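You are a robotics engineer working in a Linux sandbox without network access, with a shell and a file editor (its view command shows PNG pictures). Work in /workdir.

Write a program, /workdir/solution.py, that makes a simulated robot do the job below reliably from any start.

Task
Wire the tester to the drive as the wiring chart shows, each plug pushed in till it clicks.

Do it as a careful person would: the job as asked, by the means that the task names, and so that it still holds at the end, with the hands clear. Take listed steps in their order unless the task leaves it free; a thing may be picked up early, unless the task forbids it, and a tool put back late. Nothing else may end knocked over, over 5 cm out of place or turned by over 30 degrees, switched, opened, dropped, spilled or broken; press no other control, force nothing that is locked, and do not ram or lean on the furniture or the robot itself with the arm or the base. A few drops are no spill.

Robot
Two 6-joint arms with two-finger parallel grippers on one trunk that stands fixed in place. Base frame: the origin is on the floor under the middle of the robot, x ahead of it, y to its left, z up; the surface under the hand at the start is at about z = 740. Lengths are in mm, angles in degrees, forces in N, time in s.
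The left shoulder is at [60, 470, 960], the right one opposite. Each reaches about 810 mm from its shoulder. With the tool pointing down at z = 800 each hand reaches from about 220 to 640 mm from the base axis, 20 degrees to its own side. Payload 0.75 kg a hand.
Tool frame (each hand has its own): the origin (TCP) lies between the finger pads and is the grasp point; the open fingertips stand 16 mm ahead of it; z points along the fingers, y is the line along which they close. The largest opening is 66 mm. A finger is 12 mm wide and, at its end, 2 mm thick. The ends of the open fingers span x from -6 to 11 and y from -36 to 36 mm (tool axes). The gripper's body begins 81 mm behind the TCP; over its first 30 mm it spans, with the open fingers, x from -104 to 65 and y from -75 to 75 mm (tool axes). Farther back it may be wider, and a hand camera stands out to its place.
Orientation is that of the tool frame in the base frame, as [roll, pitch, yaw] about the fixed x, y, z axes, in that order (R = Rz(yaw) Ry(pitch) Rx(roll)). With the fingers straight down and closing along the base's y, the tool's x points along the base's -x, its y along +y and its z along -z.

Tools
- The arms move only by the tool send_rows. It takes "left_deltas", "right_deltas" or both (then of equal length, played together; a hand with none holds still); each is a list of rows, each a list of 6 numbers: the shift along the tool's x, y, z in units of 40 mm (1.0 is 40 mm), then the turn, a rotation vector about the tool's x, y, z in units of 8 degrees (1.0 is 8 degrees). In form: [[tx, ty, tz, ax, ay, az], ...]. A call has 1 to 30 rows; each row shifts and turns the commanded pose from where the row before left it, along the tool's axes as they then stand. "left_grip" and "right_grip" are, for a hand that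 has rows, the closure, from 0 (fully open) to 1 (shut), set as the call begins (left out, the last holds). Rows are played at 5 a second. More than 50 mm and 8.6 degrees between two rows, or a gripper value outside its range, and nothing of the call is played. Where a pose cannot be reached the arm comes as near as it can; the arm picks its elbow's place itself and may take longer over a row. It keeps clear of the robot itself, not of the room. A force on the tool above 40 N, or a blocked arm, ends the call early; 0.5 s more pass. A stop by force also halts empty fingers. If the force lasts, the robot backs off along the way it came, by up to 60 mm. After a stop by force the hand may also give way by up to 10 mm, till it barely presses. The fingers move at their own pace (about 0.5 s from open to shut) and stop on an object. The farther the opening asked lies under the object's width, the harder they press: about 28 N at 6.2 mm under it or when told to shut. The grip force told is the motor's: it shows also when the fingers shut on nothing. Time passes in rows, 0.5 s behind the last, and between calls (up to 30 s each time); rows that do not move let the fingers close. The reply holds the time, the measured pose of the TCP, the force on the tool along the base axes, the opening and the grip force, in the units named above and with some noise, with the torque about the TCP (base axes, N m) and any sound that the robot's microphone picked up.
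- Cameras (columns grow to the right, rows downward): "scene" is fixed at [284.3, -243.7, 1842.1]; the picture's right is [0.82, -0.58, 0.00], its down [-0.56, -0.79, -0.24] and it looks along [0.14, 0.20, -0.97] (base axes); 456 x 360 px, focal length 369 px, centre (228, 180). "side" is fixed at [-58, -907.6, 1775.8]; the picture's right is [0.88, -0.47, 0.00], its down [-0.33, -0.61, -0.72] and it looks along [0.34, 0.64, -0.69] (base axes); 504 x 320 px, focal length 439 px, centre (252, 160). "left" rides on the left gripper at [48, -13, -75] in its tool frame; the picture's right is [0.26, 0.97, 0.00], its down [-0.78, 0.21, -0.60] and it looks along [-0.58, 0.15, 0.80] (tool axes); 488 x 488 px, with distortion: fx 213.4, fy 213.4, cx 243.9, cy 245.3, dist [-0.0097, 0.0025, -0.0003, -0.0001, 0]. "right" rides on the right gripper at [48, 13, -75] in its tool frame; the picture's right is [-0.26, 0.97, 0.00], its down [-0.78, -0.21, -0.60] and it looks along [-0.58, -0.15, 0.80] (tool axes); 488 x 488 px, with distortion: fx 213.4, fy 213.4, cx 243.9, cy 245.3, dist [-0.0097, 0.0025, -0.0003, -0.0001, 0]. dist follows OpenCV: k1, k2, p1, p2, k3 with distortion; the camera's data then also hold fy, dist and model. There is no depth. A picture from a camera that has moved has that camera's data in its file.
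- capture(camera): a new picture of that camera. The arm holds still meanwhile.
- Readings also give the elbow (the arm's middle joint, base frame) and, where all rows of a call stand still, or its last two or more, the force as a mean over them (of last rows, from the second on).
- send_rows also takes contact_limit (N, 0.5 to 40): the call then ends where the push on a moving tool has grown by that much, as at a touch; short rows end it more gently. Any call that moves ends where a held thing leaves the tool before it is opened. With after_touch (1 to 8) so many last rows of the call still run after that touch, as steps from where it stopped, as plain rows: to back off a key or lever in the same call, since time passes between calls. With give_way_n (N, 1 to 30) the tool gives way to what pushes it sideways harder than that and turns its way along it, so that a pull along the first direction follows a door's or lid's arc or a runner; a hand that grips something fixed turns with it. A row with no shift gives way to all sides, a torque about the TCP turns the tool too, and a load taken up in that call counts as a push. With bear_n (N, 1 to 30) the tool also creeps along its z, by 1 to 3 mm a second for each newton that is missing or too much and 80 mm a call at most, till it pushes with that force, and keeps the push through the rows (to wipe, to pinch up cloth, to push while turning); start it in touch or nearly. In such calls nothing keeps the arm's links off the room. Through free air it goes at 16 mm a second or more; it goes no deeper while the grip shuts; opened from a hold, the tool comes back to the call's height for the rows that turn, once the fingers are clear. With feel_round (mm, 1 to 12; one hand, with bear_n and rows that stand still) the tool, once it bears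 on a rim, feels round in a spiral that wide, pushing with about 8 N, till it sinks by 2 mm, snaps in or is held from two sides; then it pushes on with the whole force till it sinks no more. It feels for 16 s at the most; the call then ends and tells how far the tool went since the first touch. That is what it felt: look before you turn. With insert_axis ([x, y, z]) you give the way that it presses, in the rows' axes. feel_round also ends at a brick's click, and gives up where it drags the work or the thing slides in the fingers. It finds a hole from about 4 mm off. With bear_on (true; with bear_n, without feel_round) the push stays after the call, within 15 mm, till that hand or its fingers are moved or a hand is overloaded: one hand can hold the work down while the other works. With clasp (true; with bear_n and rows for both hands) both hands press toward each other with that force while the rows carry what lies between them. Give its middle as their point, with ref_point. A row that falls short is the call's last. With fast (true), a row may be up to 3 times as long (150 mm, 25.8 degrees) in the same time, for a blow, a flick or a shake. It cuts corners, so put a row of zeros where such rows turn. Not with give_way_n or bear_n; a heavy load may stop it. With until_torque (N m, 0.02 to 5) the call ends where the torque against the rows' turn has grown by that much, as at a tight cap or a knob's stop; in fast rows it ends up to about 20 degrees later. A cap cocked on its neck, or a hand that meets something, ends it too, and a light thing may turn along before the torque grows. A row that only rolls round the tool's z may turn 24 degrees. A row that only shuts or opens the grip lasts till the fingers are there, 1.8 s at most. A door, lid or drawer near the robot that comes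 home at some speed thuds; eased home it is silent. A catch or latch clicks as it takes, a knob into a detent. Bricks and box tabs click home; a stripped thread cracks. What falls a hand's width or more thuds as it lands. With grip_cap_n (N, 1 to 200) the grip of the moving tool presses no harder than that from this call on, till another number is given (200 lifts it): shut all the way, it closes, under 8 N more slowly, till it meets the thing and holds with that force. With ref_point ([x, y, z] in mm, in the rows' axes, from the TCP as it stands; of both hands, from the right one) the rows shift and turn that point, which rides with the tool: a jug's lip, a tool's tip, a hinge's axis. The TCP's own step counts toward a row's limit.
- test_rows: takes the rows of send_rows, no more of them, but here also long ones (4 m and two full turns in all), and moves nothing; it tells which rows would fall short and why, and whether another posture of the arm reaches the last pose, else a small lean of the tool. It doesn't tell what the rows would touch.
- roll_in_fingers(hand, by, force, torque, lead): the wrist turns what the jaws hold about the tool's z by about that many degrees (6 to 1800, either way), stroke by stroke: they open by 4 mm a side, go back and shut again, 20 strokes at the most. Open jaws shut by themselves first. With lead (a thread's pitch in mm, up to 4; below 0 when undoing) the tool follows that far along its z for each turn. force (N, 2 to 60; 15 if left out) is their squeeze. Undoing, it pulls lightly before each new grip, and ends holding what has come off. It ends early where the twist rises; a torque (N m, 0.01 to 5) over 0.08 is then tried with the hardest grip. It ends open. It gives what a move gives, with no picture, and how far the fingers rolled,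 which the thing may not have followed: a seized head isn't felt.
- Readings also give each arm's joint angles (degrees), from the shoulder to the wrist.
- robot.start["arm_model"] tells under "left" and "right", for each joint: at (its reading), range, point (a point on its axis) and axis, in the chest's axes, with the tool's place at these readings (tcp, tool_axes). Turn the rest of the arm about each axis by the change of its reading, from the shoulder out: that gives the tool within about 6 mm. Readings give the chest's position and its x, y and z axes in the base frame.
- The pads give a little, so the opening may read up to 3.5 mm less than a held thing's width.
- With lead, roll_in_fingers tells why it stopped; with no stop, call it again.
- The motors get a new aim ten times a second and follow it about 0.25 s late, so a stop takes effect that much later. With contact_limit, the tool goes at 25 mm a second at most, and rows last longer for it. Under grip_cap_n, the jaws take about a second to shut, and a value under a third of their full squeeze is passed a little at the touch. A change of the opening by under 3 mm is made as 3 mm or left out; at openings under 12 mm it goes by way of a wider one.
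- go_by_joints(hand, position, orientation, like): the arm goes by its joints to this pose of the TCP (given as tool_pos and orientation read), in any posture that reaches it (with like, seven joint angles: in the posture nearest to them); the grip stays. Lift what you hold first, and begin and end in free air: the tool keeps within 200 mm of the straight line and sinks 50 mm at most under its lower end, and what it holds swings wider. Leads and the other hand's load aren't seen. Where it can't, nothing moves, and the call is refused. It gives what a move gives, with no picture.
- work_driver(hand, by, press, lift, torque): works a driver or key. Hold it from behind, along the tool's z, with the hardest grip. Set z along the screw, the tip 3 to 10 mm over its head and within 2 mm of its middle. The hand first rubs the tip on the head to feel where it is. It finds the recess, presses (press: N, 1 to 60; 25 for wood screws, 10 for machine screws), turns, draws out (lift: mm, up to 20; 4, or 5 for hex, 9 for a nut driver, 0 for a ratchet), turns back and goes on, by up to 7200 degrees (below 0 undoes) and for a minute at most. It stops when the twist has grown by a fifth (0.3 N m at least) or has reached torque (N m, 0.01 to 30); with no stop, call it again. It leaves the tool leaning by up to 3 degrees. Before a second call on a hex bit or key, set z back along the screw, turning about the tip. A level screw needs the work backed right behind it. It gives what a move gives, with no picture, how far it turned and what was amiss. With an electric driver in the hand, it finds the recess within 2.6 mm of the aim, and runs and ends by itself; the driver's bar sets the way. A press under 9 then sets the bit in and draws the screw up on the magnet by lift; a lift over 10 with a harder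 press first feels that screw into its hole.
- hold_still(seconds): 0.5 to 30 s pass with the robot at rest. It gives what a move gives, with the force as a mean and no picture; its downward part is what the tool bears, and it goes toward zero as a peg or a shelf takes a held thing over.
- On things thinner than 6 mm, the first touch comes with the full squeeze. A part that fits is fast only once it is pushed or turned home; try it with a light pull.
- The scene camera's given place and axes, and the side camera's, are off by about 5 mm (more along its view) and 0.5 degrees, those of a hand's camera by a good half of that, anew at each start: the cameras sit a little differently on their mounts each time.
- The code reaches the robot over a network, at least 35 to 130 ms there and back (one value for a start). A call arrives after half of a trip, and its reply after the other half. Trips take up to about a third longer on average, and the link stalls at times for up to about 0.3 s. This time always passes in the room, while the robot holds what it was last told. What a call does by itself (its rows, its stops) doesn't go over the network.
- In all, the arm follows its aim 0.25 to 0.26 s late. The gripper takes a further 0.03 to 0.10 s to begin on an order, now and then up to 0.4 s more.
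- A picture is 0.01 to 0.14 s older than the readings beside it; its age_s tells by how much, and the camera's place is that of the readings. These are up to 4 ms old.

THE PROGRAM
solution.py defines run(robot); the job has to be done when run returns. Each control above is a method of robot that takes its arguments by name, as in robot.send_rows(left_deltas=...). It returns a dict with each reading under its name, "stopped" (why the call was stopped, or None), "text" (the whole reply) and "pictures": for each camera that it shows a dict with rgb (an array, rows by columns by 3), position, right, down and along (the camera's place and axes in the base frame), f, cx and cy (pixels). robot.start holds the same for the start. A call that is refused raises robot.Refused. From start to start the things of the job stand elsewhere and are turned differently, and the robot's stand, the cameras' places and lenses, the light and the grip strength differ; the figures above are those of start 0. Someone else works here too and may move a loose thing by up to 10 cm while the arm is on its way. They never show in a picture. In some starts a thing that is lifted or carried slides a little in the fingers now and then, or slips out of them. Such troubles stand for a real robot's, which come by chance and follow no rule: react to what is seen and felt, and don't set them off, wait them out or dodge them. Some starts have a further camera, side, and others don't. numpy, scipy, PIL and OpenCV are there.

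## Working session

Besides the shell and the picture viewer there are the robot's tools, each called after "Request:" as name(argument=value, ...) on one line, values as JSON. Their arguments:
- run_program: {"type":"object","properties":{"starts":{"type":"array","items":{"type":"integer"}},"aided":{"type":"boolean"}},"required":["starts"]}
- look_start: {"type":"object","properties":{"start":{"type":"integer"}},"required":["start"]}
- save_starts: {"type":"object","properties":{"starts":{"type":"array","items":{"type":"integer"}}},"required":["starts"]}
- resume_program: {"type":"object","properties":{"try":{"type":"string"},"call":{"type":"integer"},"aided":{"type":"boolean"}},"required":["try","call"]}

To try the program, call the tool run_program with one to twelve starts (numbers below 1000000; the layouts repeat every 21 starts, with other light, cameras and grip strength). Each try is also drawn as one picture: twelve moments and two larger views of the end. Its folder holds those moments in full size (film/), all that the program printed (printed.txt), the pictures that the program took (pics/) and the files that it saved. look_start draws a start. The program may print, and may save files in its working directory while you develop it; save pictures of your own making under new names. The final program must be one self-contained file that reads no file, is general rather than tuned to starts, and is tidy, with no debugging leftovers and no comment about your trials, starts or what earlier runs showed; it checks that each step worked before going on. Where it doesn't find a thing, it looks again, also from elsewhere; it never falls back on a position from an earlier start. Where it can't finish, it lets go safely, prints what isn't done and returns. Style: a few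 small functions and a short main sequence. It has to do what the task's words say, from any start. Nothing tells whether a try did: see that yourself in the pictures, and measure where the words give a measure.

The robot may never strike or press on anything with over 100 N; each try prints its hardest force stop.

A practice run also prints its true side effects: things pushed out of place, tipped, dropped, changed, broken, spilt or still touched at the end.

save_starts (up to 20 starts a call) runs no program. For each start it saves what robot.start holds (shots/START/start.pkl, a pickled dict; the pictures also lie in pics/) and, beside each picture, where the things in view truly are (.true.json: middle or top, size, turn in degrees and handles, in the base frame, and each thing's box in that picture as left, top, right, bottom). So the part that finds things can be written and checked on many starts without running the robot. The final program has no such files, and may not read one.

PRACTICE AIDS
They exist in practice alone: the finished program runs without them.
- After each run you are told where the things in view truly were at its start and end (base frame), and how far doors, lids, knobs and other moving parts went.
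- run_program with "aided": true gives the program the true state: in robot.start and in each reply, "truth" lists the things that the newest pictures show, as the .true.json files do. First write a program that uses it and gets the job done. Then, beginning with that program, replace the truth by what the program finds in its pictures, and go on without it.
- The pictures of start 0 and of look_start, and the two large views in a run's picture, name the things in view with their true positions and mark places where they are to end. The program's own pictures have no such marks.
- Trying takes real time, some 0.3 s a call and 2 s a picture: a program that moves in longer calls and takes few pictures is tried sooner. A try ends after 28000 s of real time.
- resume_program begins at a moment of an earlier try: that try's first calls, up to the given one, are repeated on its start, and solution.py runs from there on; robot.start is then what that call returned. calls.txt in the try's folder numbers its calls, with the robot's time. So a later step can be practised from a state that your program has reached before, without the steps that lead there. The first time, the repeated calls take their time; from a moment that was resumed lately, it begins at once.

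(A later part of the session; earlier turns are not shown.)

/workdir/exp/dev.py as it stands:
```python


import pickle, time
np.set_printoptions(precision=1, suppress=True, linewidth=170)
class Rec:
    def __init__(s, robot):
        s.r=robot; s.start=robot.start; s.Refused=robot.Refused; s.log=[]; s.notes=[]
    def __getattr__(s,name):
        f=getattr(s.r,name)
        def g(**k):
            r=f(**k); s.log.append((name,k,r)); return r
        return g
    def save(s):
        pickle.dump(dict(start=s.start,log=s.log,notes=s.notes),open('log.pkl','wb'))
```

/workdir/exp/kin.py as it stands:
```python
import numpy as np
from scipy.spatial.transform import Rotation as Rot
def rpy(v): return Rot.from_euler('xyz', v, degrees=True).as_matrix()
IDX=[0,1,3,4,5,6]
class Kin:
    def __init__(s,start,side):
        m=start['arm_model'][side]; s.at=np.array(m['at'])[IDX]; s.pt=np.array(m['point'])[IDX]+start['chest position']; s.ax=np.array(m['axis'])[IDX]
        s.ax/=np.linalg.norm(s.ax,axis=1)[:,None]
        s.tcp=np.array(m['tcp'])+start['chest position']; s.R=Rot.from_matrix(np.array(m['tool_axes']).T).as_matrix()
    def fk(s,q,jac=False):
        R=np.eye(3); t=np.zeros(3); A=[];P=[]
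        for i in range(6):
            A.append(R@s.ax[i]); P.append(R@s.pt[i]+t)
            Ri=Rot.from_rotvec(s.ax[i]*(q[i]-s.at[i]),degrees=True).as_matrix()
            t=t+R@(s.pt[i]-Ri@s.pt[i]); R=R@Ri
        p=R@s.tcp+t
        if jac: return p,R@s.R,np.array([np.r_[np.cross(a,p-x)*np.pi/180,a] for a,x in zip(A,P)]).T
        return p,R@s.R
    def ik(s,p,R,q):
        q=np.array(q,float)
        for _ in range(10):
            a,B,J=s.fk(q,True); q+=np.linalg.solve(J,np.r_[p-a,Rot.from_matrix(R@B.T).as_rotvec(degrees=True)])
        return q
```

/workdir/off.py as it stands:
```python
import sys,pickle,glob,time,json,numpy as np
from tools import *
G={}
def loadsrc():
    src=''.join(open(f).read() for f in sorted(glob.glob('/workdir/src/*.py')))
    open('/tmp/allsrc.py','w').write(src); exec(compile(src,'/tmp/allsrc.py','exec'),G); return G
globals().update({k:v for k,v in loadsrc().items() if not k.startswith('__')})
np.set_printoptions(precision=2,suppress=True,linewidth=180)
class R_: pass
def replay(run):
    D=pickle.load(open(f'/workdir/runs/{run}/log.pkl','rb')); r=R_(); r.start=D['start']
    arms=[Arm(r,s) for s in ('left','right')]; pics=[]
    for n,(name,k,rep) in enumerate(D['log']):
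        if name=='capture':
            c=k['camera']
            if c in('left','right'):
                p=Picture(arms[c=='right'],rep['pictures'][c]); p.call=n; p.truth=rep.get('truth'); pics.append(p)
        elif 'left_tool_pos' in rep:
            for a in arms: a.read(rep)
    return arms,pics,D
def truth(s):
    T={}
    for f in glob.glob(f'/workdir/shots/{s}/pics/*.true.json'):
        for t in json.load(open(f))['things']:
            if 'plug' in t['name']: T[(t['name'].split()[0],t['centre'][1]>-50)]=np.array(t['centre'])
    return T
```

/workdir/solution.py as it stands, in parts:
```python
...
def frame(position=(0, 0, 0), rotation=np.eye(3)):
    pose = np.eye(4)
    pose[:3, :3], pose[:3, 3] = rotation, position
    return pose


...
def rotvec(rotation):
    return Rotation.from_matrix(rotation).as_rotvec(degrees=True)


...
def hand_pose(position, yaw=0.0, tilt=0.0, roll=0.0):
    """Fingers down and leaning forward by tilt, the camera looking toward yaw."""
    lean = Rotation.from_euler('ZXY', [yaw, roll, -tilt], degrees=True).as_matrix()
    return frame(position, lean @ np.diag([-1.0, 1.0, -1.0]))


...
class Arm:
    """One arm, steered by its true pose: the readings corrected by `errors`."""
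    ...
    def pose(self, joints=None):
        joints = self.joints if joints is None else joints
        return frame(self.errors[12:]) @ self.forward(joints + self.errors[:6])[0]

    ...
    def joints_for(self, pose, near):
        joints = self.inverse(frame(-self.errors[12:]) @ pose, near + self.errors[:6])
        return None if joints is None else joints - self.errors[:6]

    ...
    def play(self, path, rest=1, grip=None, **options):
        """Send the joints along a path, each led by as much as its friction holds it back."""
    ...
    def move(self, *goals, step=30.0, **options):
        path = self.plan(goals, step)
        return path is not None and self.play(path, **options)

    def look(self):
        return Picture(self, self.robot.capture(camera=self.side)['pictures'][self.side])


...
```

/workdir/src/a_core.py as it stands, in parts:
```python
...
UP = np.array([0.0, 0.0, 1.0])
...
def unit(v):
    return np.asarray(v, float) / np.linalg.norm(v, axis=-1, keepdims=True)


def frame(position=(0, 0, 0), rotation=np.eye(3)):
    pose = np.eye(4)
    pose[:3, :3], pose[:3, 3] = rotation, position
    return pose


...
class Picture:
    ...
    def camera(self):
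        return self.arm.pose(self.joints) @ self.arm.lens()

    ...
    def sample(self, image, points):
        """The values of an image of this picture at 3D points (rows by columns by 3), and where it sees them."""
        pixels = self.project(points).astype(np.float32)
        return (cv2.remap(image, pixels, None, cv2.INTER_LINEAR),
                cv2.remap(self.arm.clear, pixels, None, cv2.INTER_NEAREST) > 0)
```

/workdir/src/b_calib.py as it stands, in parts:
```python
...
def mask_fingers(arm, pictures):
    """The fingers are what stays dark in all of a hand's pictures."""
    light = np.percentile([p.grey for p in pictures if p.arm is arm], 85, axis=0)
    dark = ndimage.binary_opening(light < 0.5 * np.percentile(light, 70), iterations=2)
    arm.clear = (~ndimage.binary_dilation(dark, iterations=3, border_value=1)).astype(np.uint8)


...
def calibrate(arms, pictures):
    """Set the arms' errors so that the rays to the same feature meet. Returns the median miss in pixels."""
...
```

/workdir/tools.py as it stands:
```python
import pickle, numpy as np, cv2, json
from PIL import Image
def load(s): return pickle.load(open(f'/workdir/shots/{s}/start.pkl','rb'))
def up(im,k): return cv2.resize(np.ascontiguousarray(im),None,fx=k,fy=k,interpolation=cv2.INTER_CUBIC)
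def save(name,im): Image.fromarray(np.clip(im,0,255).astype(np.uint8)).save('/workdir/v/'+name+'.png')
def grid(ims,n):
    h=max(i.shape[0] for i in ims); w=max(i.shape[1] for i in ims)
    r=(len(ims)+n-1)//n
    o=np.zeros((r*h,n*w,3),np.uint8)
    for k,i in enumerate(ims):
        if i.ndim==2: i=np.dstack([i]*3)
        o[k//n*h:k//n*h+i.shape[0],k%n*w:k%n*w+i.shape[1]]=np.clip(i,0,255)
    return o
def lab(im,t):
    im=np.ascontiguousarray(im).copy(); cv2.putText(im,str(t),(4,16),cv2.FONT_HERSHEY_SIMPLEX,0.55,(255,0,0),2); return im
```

View /workdir/v/a.png

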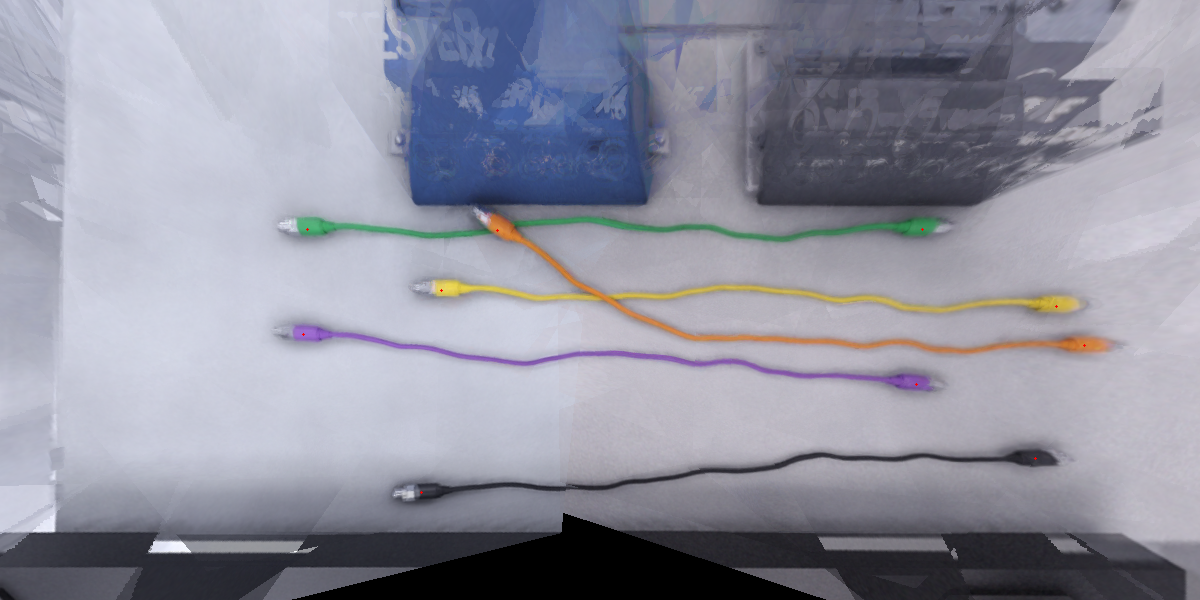

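View /workdir/v/b.png

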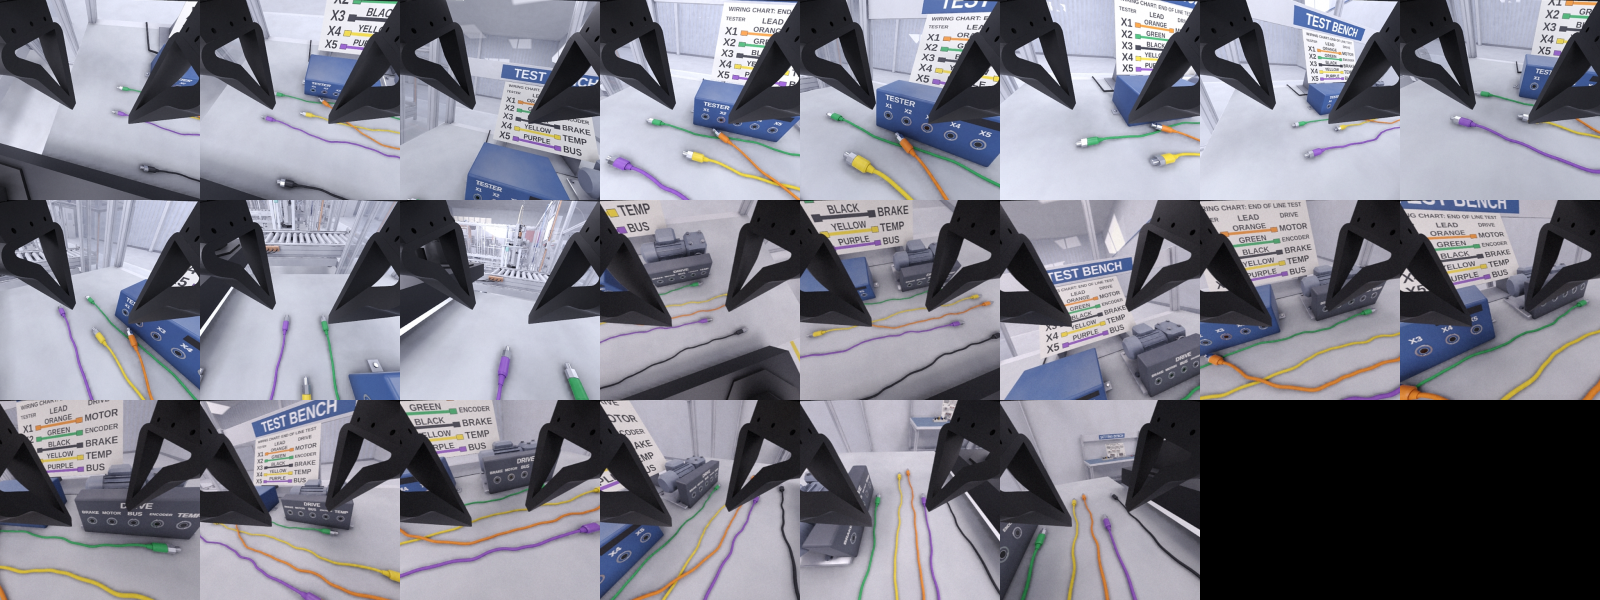

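```bash
cd /workdir; python3 - <<'E'
from off import *
for s in range(21):
    p=load(s)['pictures']['scene']; im=p['rgb'].astype(float)
    X,Y=np.meshgrid(np.arange(400,800,2.),np.arange(-300,400,2.),indexing='ij'); P=np.dstack([X,Y,0*X+850])-p['position']
    u=(P@p['right'])/(P@p['along'])*p['f']+p['cx']; v=(P@p['down'])/(P@p['along'])*p['f']+p['cy']
    o=cv2.remap(im,u.astype('f4'),v.astype('f4'),1); m=(o[...,2]>1.55*o[...,0]+5)&(o[...,1]>o[...,0]); m=ndimage.binary_opening(m,iterations=2)
    l,n=ndimage.label(m); m=l==np.argmax(np.bincount(l[m])); print(s,(int(X[m].max()),int(Y[m].min()),int(Y[m].max())),end='; ')
arms,pics,D=replay('007_start1')
for a in arms: mask_fingers(a,pics)
calibrate(arms,pics)
pickle.dump([a.errors for a in arms],open('cal1.pkl','wb'))
ims=[]
for k,y0,x0 in ((4,100,497),(16,-250,497)):
    Z,Y=np.meshgrid(np.arange(870,730,-.33),np.arange(y0,y0-260,-.33),indexing='ij')
    ims.append(pics[k].sample(pics[k].rgb,np.dstack([0*Y+x0,Y,Z]))[0])
for k,c in ((3,(366,197)),(10,(366,197)),(4,(410,59))):
    X,Y=np.meshgrid(np.arange(14,-14,-.1)+c[0],np.arange(39,-39,-.1)+c[1],indexing='ij')
    im=pics[k].sample(pics[k].rgb,np.dstack([X,Y,0*Y+747.4]))[0]; im[:6,90::50]=(255,0,0); im[140::50,:6]=(255,0,0); im[40::50,:6]=(255,0,0); ims.append(im)
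save('a',np.vstack([grid(ims[:2],2),np.pad(grid(ims[2:],2),((0,0),(0,2*ims[0].shape[1]-1560),(0,0)))]))
E
```

```text
0 (666, -12, 230); 1 (618, -142, 88); 2 (668, 34, 278); 3 (674, -38, 192); 4 (628, -138, 96); 5 (680, -94, 136); 6 (632, -100, 128); 7 (668, -54, 182); 8 (622, -140, 92); 9 (620, 22, 282); 10 (632, -46, 184); 11 (628, -142, 90); 12 (672, -40, 194); 13 (638, -104, 128); 14 (684, -100, 130); 15 (608, -40, 188); 16 (620, -50, 182); 17 (666, -92, 136); 18 (622, -92, 142); 19 (610, -42, 188); 20 (612, -92, 136); 
```

View /workdir/v/a.png

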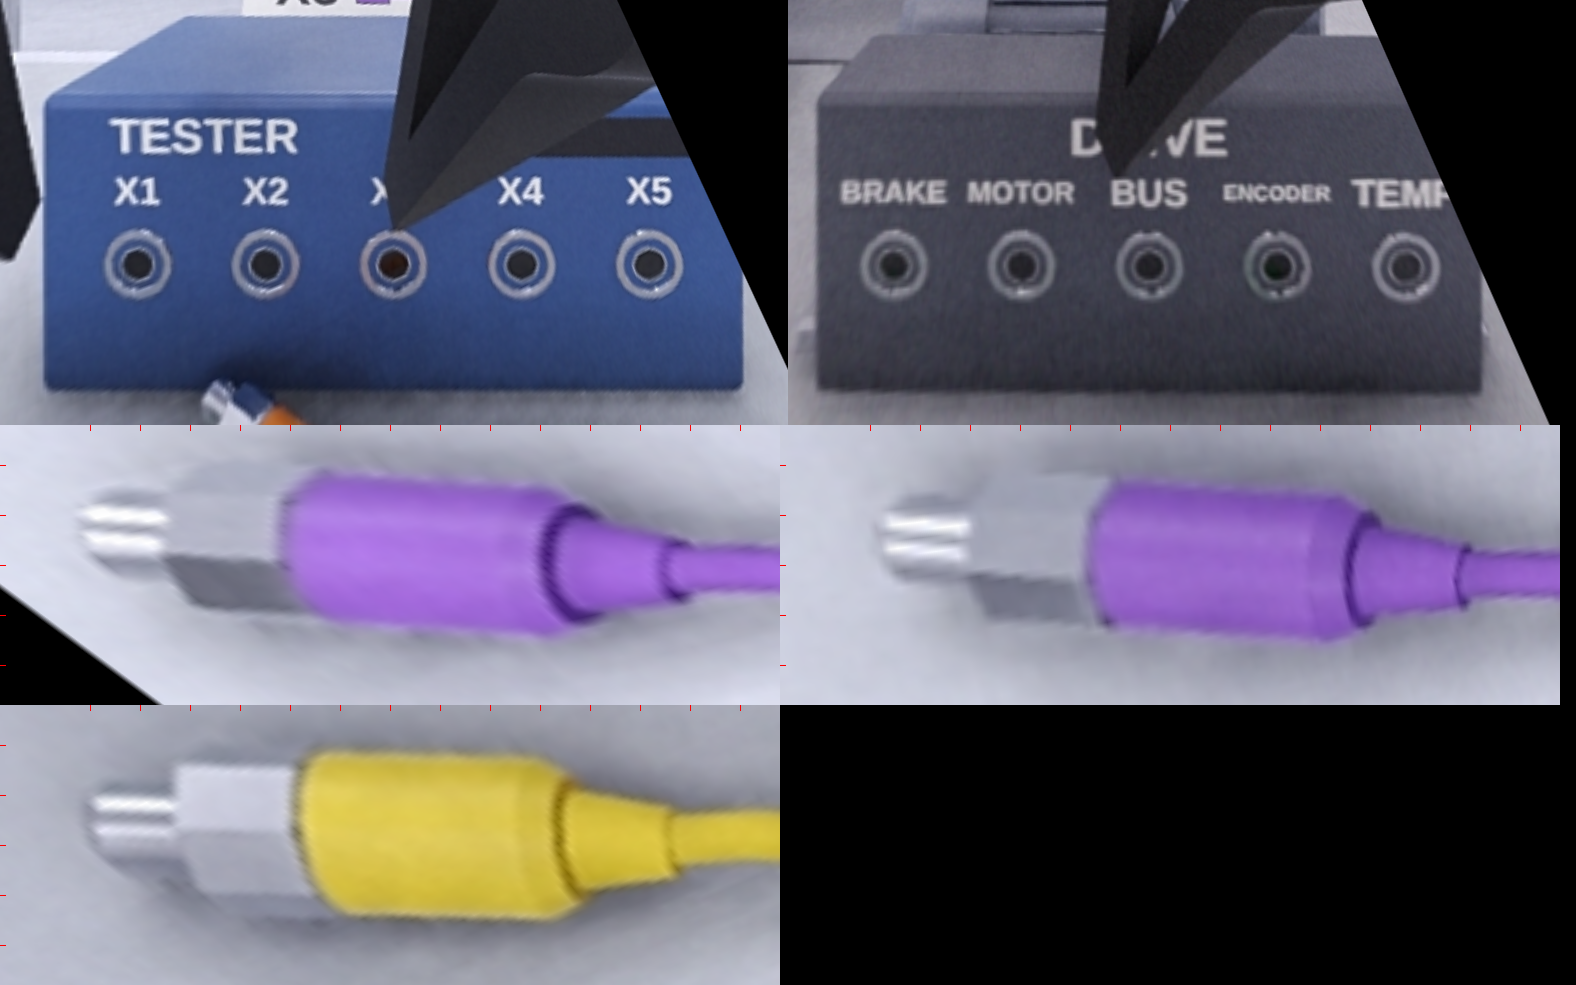

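```bash
cd /workdir; cat > src/c_sockets.py <<'E'


# ---------------------------------------------------------------- sockets

TABLE_Z = 740.0
# Brightness of a socket from its middle outward: hole, lip, lead-in, ring, panel.
SOCKET_RADII = [0, 4.3, 4.9, 5.5, 6.2, 8.1, 8.8, 10.7, 11.4, 20]
SOCKET_SHADES = [0, 0, 0.7, 0.7, 0.3, 0.3, 1, 1, 0.3, 0.3]


def sheet(centre, right, down, width, height, step):
    """A grid of 3D points on a plane, as the pixels of a flat view of it."""
    across, along = (step * (np.arange(2 * n + 1) - n) for n in (round(width / step / 2), round(height / step / 2)))
    return centre + across[None, :, None] * right + along[:, None, None] * down


def socket_likeness(picture, points, step):
    """How much the picture looks like a socket at each point of a sheet; NaN where it is hidden."""
    half = round(13 / step)
    shades = np.interp(np.hypot(*np.ogrid[-4 * half:4 * half + 1, -4 * half:4 * half + 1]) * step / 4,
                       SOCKET_RADII, SOCKET_SHADES)
    pattern = ndimage.gaussian_filter(shades, 4 * 0.5 / step)[::4, ::4].astype(np.float32)
    flat, seen = picture.sample(picture.grey.astype(np.float32), points)
    if not seen.any():
        return np.full(seen.shape, np.nan)
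    likeness = np.pad(cv2.matchTemplate(flat, pattern, cv2.TM_CCOEFF_NORMED), half)
    whole = ndimage.minimum_filter(seen, 2 * half - 1, mode='constant')
    return np.where(whole, likeness, np.nan)


def sweep_for_sockets(pictures):
    """Rough places of the sockets: where upright planes, swept across the bench, show one in all pictures."""
    found = []
    for x in np.arange(440, 660, 4.0):
        points = sheet([x, -50, TABLE_Z + 50], [0, -1, 0], -UP, 1100, 90, 1.5)
        each = np.array([socket_likeness(p, points, 1.5) for p in pictures if p.camera()[0, 3] < x - 60])
        score = np.nansum(each, 0) / (np.isfinite(each).sum(0) + 2)
        peaks = (score == ndimage.maximum_filter(score, 9)) & (score > 0.2)
        found += zip(score[peaks], points[peaks])
    places = []
    for _, point in sorted(found, key=lambda pair: -pair[0]):
        if all(np.hypot(*(point - other)[:2] * [0.3, 1]) > 25 for other in places):
            places.append(point)
    return places


def sight_socket(picture, centre, inward, reach=4.0):
    """Where on its panel one picture shows the socket, or None."""
    points = sheet(centre, np.cross(inward, UP), -UP, 26 + 2 * reach, 26 + 2 * reach, 0.25)
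    likeness = np.nan_to_num(socket_likeness(picture, points, 0.25))
    peak = np.unravel_index(likeness.argmax(), likeness.shape)
    around = tuple(slice(k - 2, k + 3) for k in peak)
    if likeness[peak] < 0.6 or not likeness[around].all():
        return None
    weight = likeness[around] - likeness[around].min()
    return (points[around] * weight[..., None] ** 2).sum((0, 1)) / (weight ** 2).sum()


def locate_socket(pictures, centre, inward):
    """The point where the lines of sight to a socket meet, or None if too few pictures show it."""
    for reach in (7.0, 3.0):
        eyes = [(p.camera()[:3, 3], p) for p in pictures]
        sights = [(eye, sight_socket(p, centre, inward, reach)) for eye, p in eyes
                  if unit(centre - eye) @ inward > 0.45]
        sights = [(eye, spot) for eye, spot in sights if spot is not None]
        if len(sights) < 3:
            return None
        across = np.array([(np.eye(3) - np.outer(unit(spot - eye), unit(spot - eye)))
                           / np.linalg.norm(spot - eye) ** 2 for eye, spot in sights])
        centre = np.linalg.solve(across.sum(0), np.einsum('nij,nj->i', across, [spot for _, spot in sights]))
    return centre
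E
python3 - <<'E'
from off import *
arms,pics,D=replay('007_start1')
for a,e in zip(arms,pickle.load(open('cal1.pkl','rb'))): mask_fingers(a,pics); a.errors=e
t=time.time(); S=sweep_for_sockets(pics); print(time.time()-t); 
out=[]
for s in sorted(S,key=lambda s:-s[1]):
    c=locate_socket(pics,s,np.array([1.,0,0])); print(s,c)
    if c is not None:
        out.append(c)
        d=[(k,sight_socket(p,c,np.array([1.,0,0]))) for k,p in enumerate(pics)]
        if len(out) in (2,8): print('    ',[(k,(x-c)[1:].round(1).tolist()) for k,x in d if x is not None])
pickle.dump(dict(err=[a.errors for a in arms],clear=[a.clear for a in arms],mount=[a.mount for a in arms],sockets=out),open('cache1.pkl','wb'))
E
```

```text
2.954287528991699
[496.  55. 784.] [496.5   54.29 783.57]
[496.   11.5 784. ] None
[496.  -30.5 784. ] [496.52 -30.05 783.42]
     [(8, [0.0, -0.8]), (14, [-0.4, 0.9]), (15, [-0.1, 0.1])]
[496.  -72.5 784. ] [496.63 -71.94 783.29]
[ 496. -113.  784.] [ 497.07 -114.19  783.08]
[ 496.  -285.5  784. ] [ 496.77 -285.1   783.15]
[ 496.  -327.5  784. ] [ 496.74 -327.04  783.13]
[ 496.  -369.5  784. ] [ 496.9  -369.16  782.75]
[ 496.  -411.5  784. ] [ 496.99 -411.33  782.52]
     [(11, [-0.3, 0.9]), (16, [-0.1, -0.3]), (17, [0.3, 0.0]), (19, [-1.6, -0.0]), (20, [-2.1, 0.7])]
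[ 496.  -453.5  784. ] [ 496.87 -453.58  782.36]
```

```bash
cd /workdir; cat >> exp/dev.py <<'E'
def cached(robot,s):
    C=pickle.load(open(f'/workdir/cache{s}.pkl','rb')); arms=[Arm(robot,x) for x in ('left','right')]
    for a,e,c,m in zip(arms,C['err'],C['clear'],C['mount']): a.errors,a.clear,a.mount=e,c,m
    return arms,C
def extra(rep):
    return ' | '.join(l for l in rep['text'].split('\n') if not l.startswith(('left','right','chest','time','truth')))[:400]
def show(tag,a,T=None):
    r=a.reply; P=a.pose()
    print(tag,'t%.0f'%r['time'],P[:3,3],'' if T is None else f'err {P[:3,3]-T[:3,3]} {rotvec(P[:3,:3]@T[:3,:3].T)}','F',np.array(r[a.side+'_ft_force']),'w',a.width,r[a.side+'_finger_force'],extra(r))
def tplug(robot,colour,near):
    T=robot.capture(camera='side').get('truth',[]) ; T=[t for t in T if t['name']==colour+' plug']
    if T:
        t=min(T,key=lambda t:np.linalg.norm(np.array(t['centre'])-near)); print('   truth',t['centre'],t['yaw'],t['tilt'])
E
cat > exp/e5.py <<'E'
def run(robot):
    robot=Rec(robot)
    (L,R),C=cached(robot,1)
    for a in (L,R): a.move(hand_pose((300,a.sign*400,1000)))
    tilt=20; yaw=91; ax=np.array([np.cos(np.radians(yaw)),np.sin(np.radians(yaw)),0])
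    c=np.array([471,193,747.6]); tip=c+28.5*ax
    ahead=11
    G=hand_pose(tip-31*ax,yaw,tilt); G[:3,3]-=ahead*G[:3,2]
    up=lambda T,h: frame(T[:3,3]+h*UP,T[:3,:3])
    print(L.move(up(G,120),up(G,45))); L.look()
    L.move(up(G,22),grip=26); show('pre',L,up(G,22)); L.look()
    for h in (10,2,0,-2,-4): L.move(up(G,h),rest=2); show('down',L,up(G,h))
    L.look()
    L.play([L.joints],rest=4,grip=0); show('shut',L); L.look()
    hold=np.linalg.inv(L.pose())@hand_pose(tip,yaw,0); print('hold',hold[:3,3])
    L.move(up(G,60)); show('lift',L); L.look()
    S=np.array([496.5,12.1,783.5]); at=lambda d: hand_pose(S-[d,0,0])@np.linalg.inv(hold)
    L.move(up(at(50),40),at(40)); show('near',L,at(40)); L.look()
    R.move(hand_pose((400,-300,900),60,20),hand_pose((420,-150,815),85,25)); R.look()
    for d in (25,15,9,4,1): L.move(at(d),rest=2); show('in%d'%d,L,at(d)); d in(15,4) and (L.look(),R.look())
    for k in range(10):
        L.play([L.joints,L.joints_for(frame([3,0,0])@L.pose(),L.joints)],rest=2); show('push',L,at(0))
        if 'click' in L.reply['text'] or L.reply['stopped']: break
    L.look(); R.look(); tplug(robot,'green',S)
    L.play([L.joints],rest=4,grip=24); show('open',L)
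    L.move(up(at(20),40)); L.look(); R.look(); tplug(robot,'green',S)
    robot.save()
E
cat src/*.py exp/dev.py exp/e5.py > solution.py
```

```text
(no output)
```

Request:
run_program(starts=[1], aided=true)

```text
start 1: the program ran to its end; ended at 50 s after 47 calls; force stops 1, the hardest at 40 N; side effects: none; picture: runs/008_start1/film.png
truly, at the start (base frame, mm): black lead middle [225.0, -228.0, 743.0]; black plug middle [208.0, 79.0, 747.0], turned -176.0 degrees; black plug middle [242.0, -535.0, 747.0], turned -176.0 degrees; purple lead middle [339.0, -109.0, 743.0]; purple plug middle [366.0, 197.0, 747.0], turned 177.0 degrees; purple plug middle [316.0, -416.0, 747.0], turned -5.0 degrees; orange lead middle [373.0, -279.0, 744.0]; orange plug middle [470.0, 3.0, 752.0], turned 136.0 degrees; orange plug middle [355.0, -584.0, 747.0], turned 0.0 degrees; yellow lead middle [402.0, -249.0, 743.0]; yellow plug middle [410.0, 59.0, 747.0], turned 179.0 degrees; yellow plug middle [394.0, -556.0, 747.0], turned -2.0 degrees; green lead middle [471.0, -114.0, 743.0]; green plug middle [471.0, 193.0, 747.0], turned -179.0 degrees; green plug middle [471.0, -422.0, 747.0], turned -1.0 degrees
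truly, at the end (base frame, mm): black lead middle [225.0, -228.0, 743.0]; black plug middle [208.0, 79.0, 747.0], turned -176.0 degrees; black plug middle [242.0, -535.0, 747.0], turned -176.0 degrees; purple lead middle [339.0, -109.0, 743.0]; purple plug middle [366.0, 197.0, 747.0], turned 177.0 degrees; purple plug middle [316.0, -416.0, 747.0], turned -5.0 degrees; orange lead middle [373.0, -279.0, 744.0]; orange plug middle [465.0, 8.0, 752.0], turned 156.0 degrees; orange plug middle [354.0, -584.0, 748.0], turned -6.0 degrees; yellow lead middle [402.0, -249.0, 743.0]; yellow plug middle [411.0, 59.0, 748.0], turned 174.0 degrees; yellow plug middle [394.0, -556.0, 748.0], turned -1.0 degrees; green lead middle [452.0, -126.0, 751.0]; green plug middle [472.0, 12.0, 788.0], turned 116.0 degrees; green plug middle [449.0, -410.0, 748.0], turned -175.0 degrees; wiring chart middle [768.0, -147.0, 913.0], turned -90.0 degrees
down t14 [472.  185.6 760.9] err [ 0.9 -1.1  1. ] [-0.4 -0.1 -0.1] F [-8.   5.7  2.7] w 25.9 0.1 
down t15 [470.9 187.7 757.7] err [-0.2  1.  -0.2] [-0.   0.  -0.2] F [ 0.9 -0.2  1.5] w 25.9 0.0 
down t16 [471.8 186.9 756.9] err [0.7 0.1 0.9] [0.3 0.2 0.2] F [-9.  10.   4.3] w 25.9 0.1 
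down t17 [471.8 187.  756.9] err [0.7 0.2 3. ] [ 0.1 -0.2  0.2] F [ 8.8 -4.9  3.6] w 25.9 0.1 
shut t19 [469.  186.4 756.6]  F [ 5.8 -4.2  3.5] w 13.7 33.0 
hold [-29.8  -1.9  20.5]
lift t20 [469.8 187.7 810.7]  F [-0.7 -0.6 -5.2] w 13.7 33.6 
near t24 [424.5  14.9 796.7] err [3.1 0.7 4.2] [ 0.2 -0.4  0.4] F [-6.8 10.1  2.1] w 13.7 32.8 
in25 t30 [436.2  15.1 791.1] err [-0.3  0.9 -1.4] [ 0.1 -0.1 -0. ] F [-8.2 12.8  1.5] w 13.7 33.2 
in15 t31 [445.8  14.2 792.7] err [-0.7  0.   0.2] [ 0.2 -0.1 -0. ] F [-9.6 12.1  2.3] w 13.7 32.5 
in9 t32 [453.4  13.5 791. ] err [ 0.9 -0.7 -1.5] [-0.3  0.3 -0.2] F [-5.   3.8  0.6] w 13.7 32.9 
in4 t34 [456.8  14.2 792.9] err [-0.7  0.1  0.4] [ 0.2 -0.1 -0.1] F [-9.4 12.6  3.1] w 13.7 32.8 
in1 t35 [460.4  14.2 792.9] err [-0.1  0.1  0.4] [ 0.  -0.   0.3] F [-10.3  13.4   1.4] w 13.7 33.1 
push t36 [462.6  13.3 792.6] err [ 1.1 -0.9  0.1] [-0.   0.1  0.2] F [-10.6  12.8   2.1] w 13.7 33.2 
push t37 [463.1  11.7 792.8] err [ 1.6 -2.5  0.3] [-0.1  0.3 -0. ] F [-10.2  11.6   1.9] w 13.5 32.7 
push t38 [464.7  11.3 792.7] err [ 3.2 -2.9  0.2] [0.1 0.3 0. ] F [-13.8  15.1   3.8] w 13.5 33.4 
push t40 [465.2  11.1 792.8] err [ 3.7 -3.1  0.3] [0.3 0.5 0. ] F [-15.6  16.9   3.9] w 13.5 33.2 
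push t41 [466.3  10.6 792.7] err [ 4.8 -3.6  0.2] [0.5 0.8 0.1] F [-18.5  19.8   5.7] w 13.5 33.1 
push t42 [468.6  10.8 792.2] err [ 7.1 -3.4 -0.3] [0.6 0.9 0.1] F [-20.3  20.4   6.7] w 13.7 32.9 
push t43 [469.2  10.2 790.7] err [ 7.7 -4.  -1.8] [ 0.8  1.4 -0. ] F [-19.4  18.3   6.5] w 13.7 33.2 
push t44 [469.4  10.1 790.3] err [ 8.  -4.  -2.2] [ 1.   1.7 -0.1] F [-23.7  23.5   7.9] w 13.7 33.4 
push t45 [469.7   9.8 789.6] err [ 8.3 -4.4 -2.9] [ 1.1  2.  -0.1] F [-25.8  24.9   8.6] w 13.7 32.9 
push t46 [469.7  10.2 789.5] err [ 8.3 -4.  -3. ] [ 1.4  2.3 -0.1] F [-3.   4.2  1.5] w 13.7 33.1 stops so far: 1, the hardest at 40 N | stopped in row 3 (left hand): the force on the tool passed its limit at 40 N (the readings are from after the stop); the commanded pose is now the measured one
   truth [473.0, 11.0, 783.0] 63.0 95
open t48 [470.1   9.6 789.5]  F [ 1.5 -0.3  0.7] w 23.8 0.0 stops so far: 1, the hardest at 40 N
   truth [472.0, 12.0, 788.0] 116.0 84
```

```bash
cd /workdir; head -8 runs/008_start1/printed.txt | cut -c1-200; python3 - <<'E'
from off import *
arms,pics,D=replay('008_start1')
print([(p.arm.side[0],p.call) for p in pics])
c=lambda k:lab(pics[k].rgb[::-1,::-1][130:430,90:400],k)
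save('a',grid([c(k) for k in range(len(pics))],5))
E
```

```text
True
pre t11 [470.4 187.8 778.4] err [-0.7  1.  -1.5] [ 0.1 -0.1 -0.1] F [ 1.7 -1.2  3.3] w 25.9 0.0 
down t12 [470.6 187.1 767.6] err [-0.5  0.4 -0.3] [ 0.2 -0.1  0.2] F [-9.9  8.5  2.3] w 25.9 0.2 
down t14 [472.  185.6 760.9] err [ 0.9 -1.1  1. ] [-0.4 -0.1 -0.1] F [-8.   5.7  2.7] w 25.9 0.1 
down t15 [470.9 187.7 757.7] err [-0.2  1.  -0.2] [-0.   0.  -0.2] F [ 0.9 -0.2  1.5] w 25.9 0.0 
down t16 [471.8 186.9 756.9] err [0.7 0.1 0.9] [0.3 0.2 0.2] F [-9.  10.   4.3] w 25.9 0.1 
down t17 [471.8 187.  756.9] err [0.7 0.2 3. ] [ 0.1 -0.2  0.2] F [ 8.8 -4.9  3.6] w 25.9 0.1 
shut t19 [469.  186.4 756.6]  F [ 5.8 -4.2  3.5] w 13.7 33.0 
[('l', 3), ('l', 5), ('l', 11), ('l', 13), ('l', 15), ('l', 17), ('r', 19), ('l', 22), ('r', 23), ('l', 26), ('r', 27), ('l', 39), ('r', 40), ('l', 44), ('r', 45)]
```

View /workdir/v/a.png

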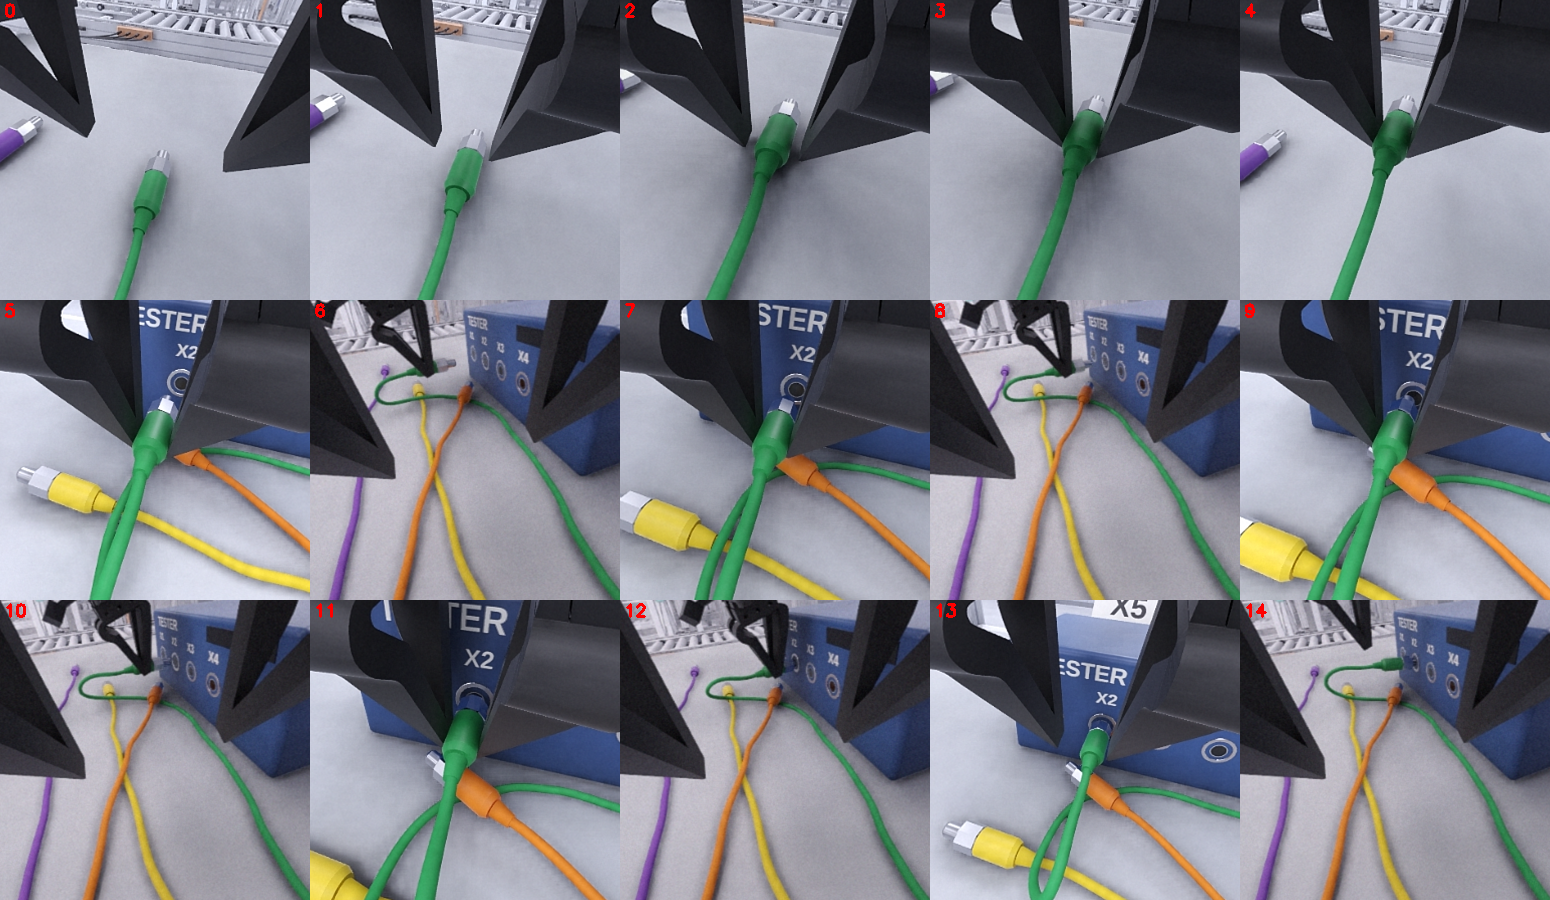

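```bash
cd /workdir; cat > exp/fit3.py <<'E'
import sys,pickle; sys.path.insert(0,'/workdir/exp')
from kin import *
np.set_printoptions(precision=2,suppress=True,linewidth=200)
for run,side in (('004_start0','left'),('004_start0','right'),('004_start5','left'),('004_start5','right')):
    D=pickle.load(open(f'/workdir/runs/{run}/log.pkl','rb'))
    K=Kin(D['start'],side); L=[e for e in D['log'] if e['side']==side]
    Q=np.array([K.ik(np.array(e['rep'][side+'_tool_pos']),rpy(e['rep'][side+'_orientation']),np.array(e['rep'][side+'_joint angles'])[IDX]) for e in L])
    O=np.array([K.ik(e['cp'],e['cR'],q) for e,q in zip(L,Q)])-Q
    sel=slice(15,65)
    F=np.array([e['rep'][side+'_mean force'] for e in L]); T=np.array([e['rep'][side+'_ft_torque'] for e in L])
    A=np.c_[O[sel],np.ones(50)]; c=np.linalg.lstsq(A,np.c_[F,T][sel],rcond=None)[0]
    J=K.fk(Q[sel].mean(0),True)[2].copy(); J[:3]*=180/np.pi/1000
    print(run,side,'res',(A@c-np.c_[F,T][sel]).std(0))
    if side=='left' and run=='004_start0':
        print('dW/do',c[:6]); print('J^-T',-np.linalg.inv(J.T).T); print('pinv pos',-np.linalg.pinv(J[:3].T).T); print('3x3',-np.linalg.inv(J[:3,:3].T).T)
E
python3 exp/fit3.py
```

```text
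004_start0 left res [1.62 1.68 0.42 0.06 0.06 0.04]
dW/do [[  1.02   1.87   0.27  -0.08   0.05  -0.03]
 [ -5.12   5.54   4.49  -0.03   0.01   0.01]
 [  9.19 -10.02   1.43   0.1    0.13   0.05]
 [  7.    -6.41  -0.75   0.2   -0.04  -0.2 ]
 [  7.57  -8.83  -0.02   0.03   0.08  -0.04]
 [  2.74  -2.34  -0.14   0.16   0.01  -0.22]]
J^-T [[ 1.45  1.35 -0.   -0.24  0.26 -0.11]
 [-2.09  2.25  1.82 -0.41 -0.23 -0.19]
 [ 4.1  -4.41  0.31  0.8   0.77  0.37]
 [-1.24  0.58 -0.91  0.48 -1.56  0.21]
 [-1.28  2.45 -1.92 -1.25 -0.84 -0.58]
 [ 2.8   0.15  1.29 -0.02  1.5  -1.1 ]]
pinv pos [[ 1.35  1.03 -0.1 ]
 [-1.23  1.    2.1 ]
 [ 1.93 -1.61 -0.45]
 [ 0.52  0.06 -0.03]
 [ 1.57 -1.53 -0.97]
 [ 0.   -0.   -0.  ]]
3x3 [[ 1.3   1.21 -0.  ]
 [-1.72  1.49  2.4 ]
 [ 3.08 -2.66 -1.12]]
004_start0 right res [1.6  1.25 0.58 0.05 0.05 0.05]
004_start5 left res [2.28 2.43 0.54 0.06 0.05 0.05]
004_start5 right res [2.02 1.6  0.66 0.07 0.05 0.05]
```

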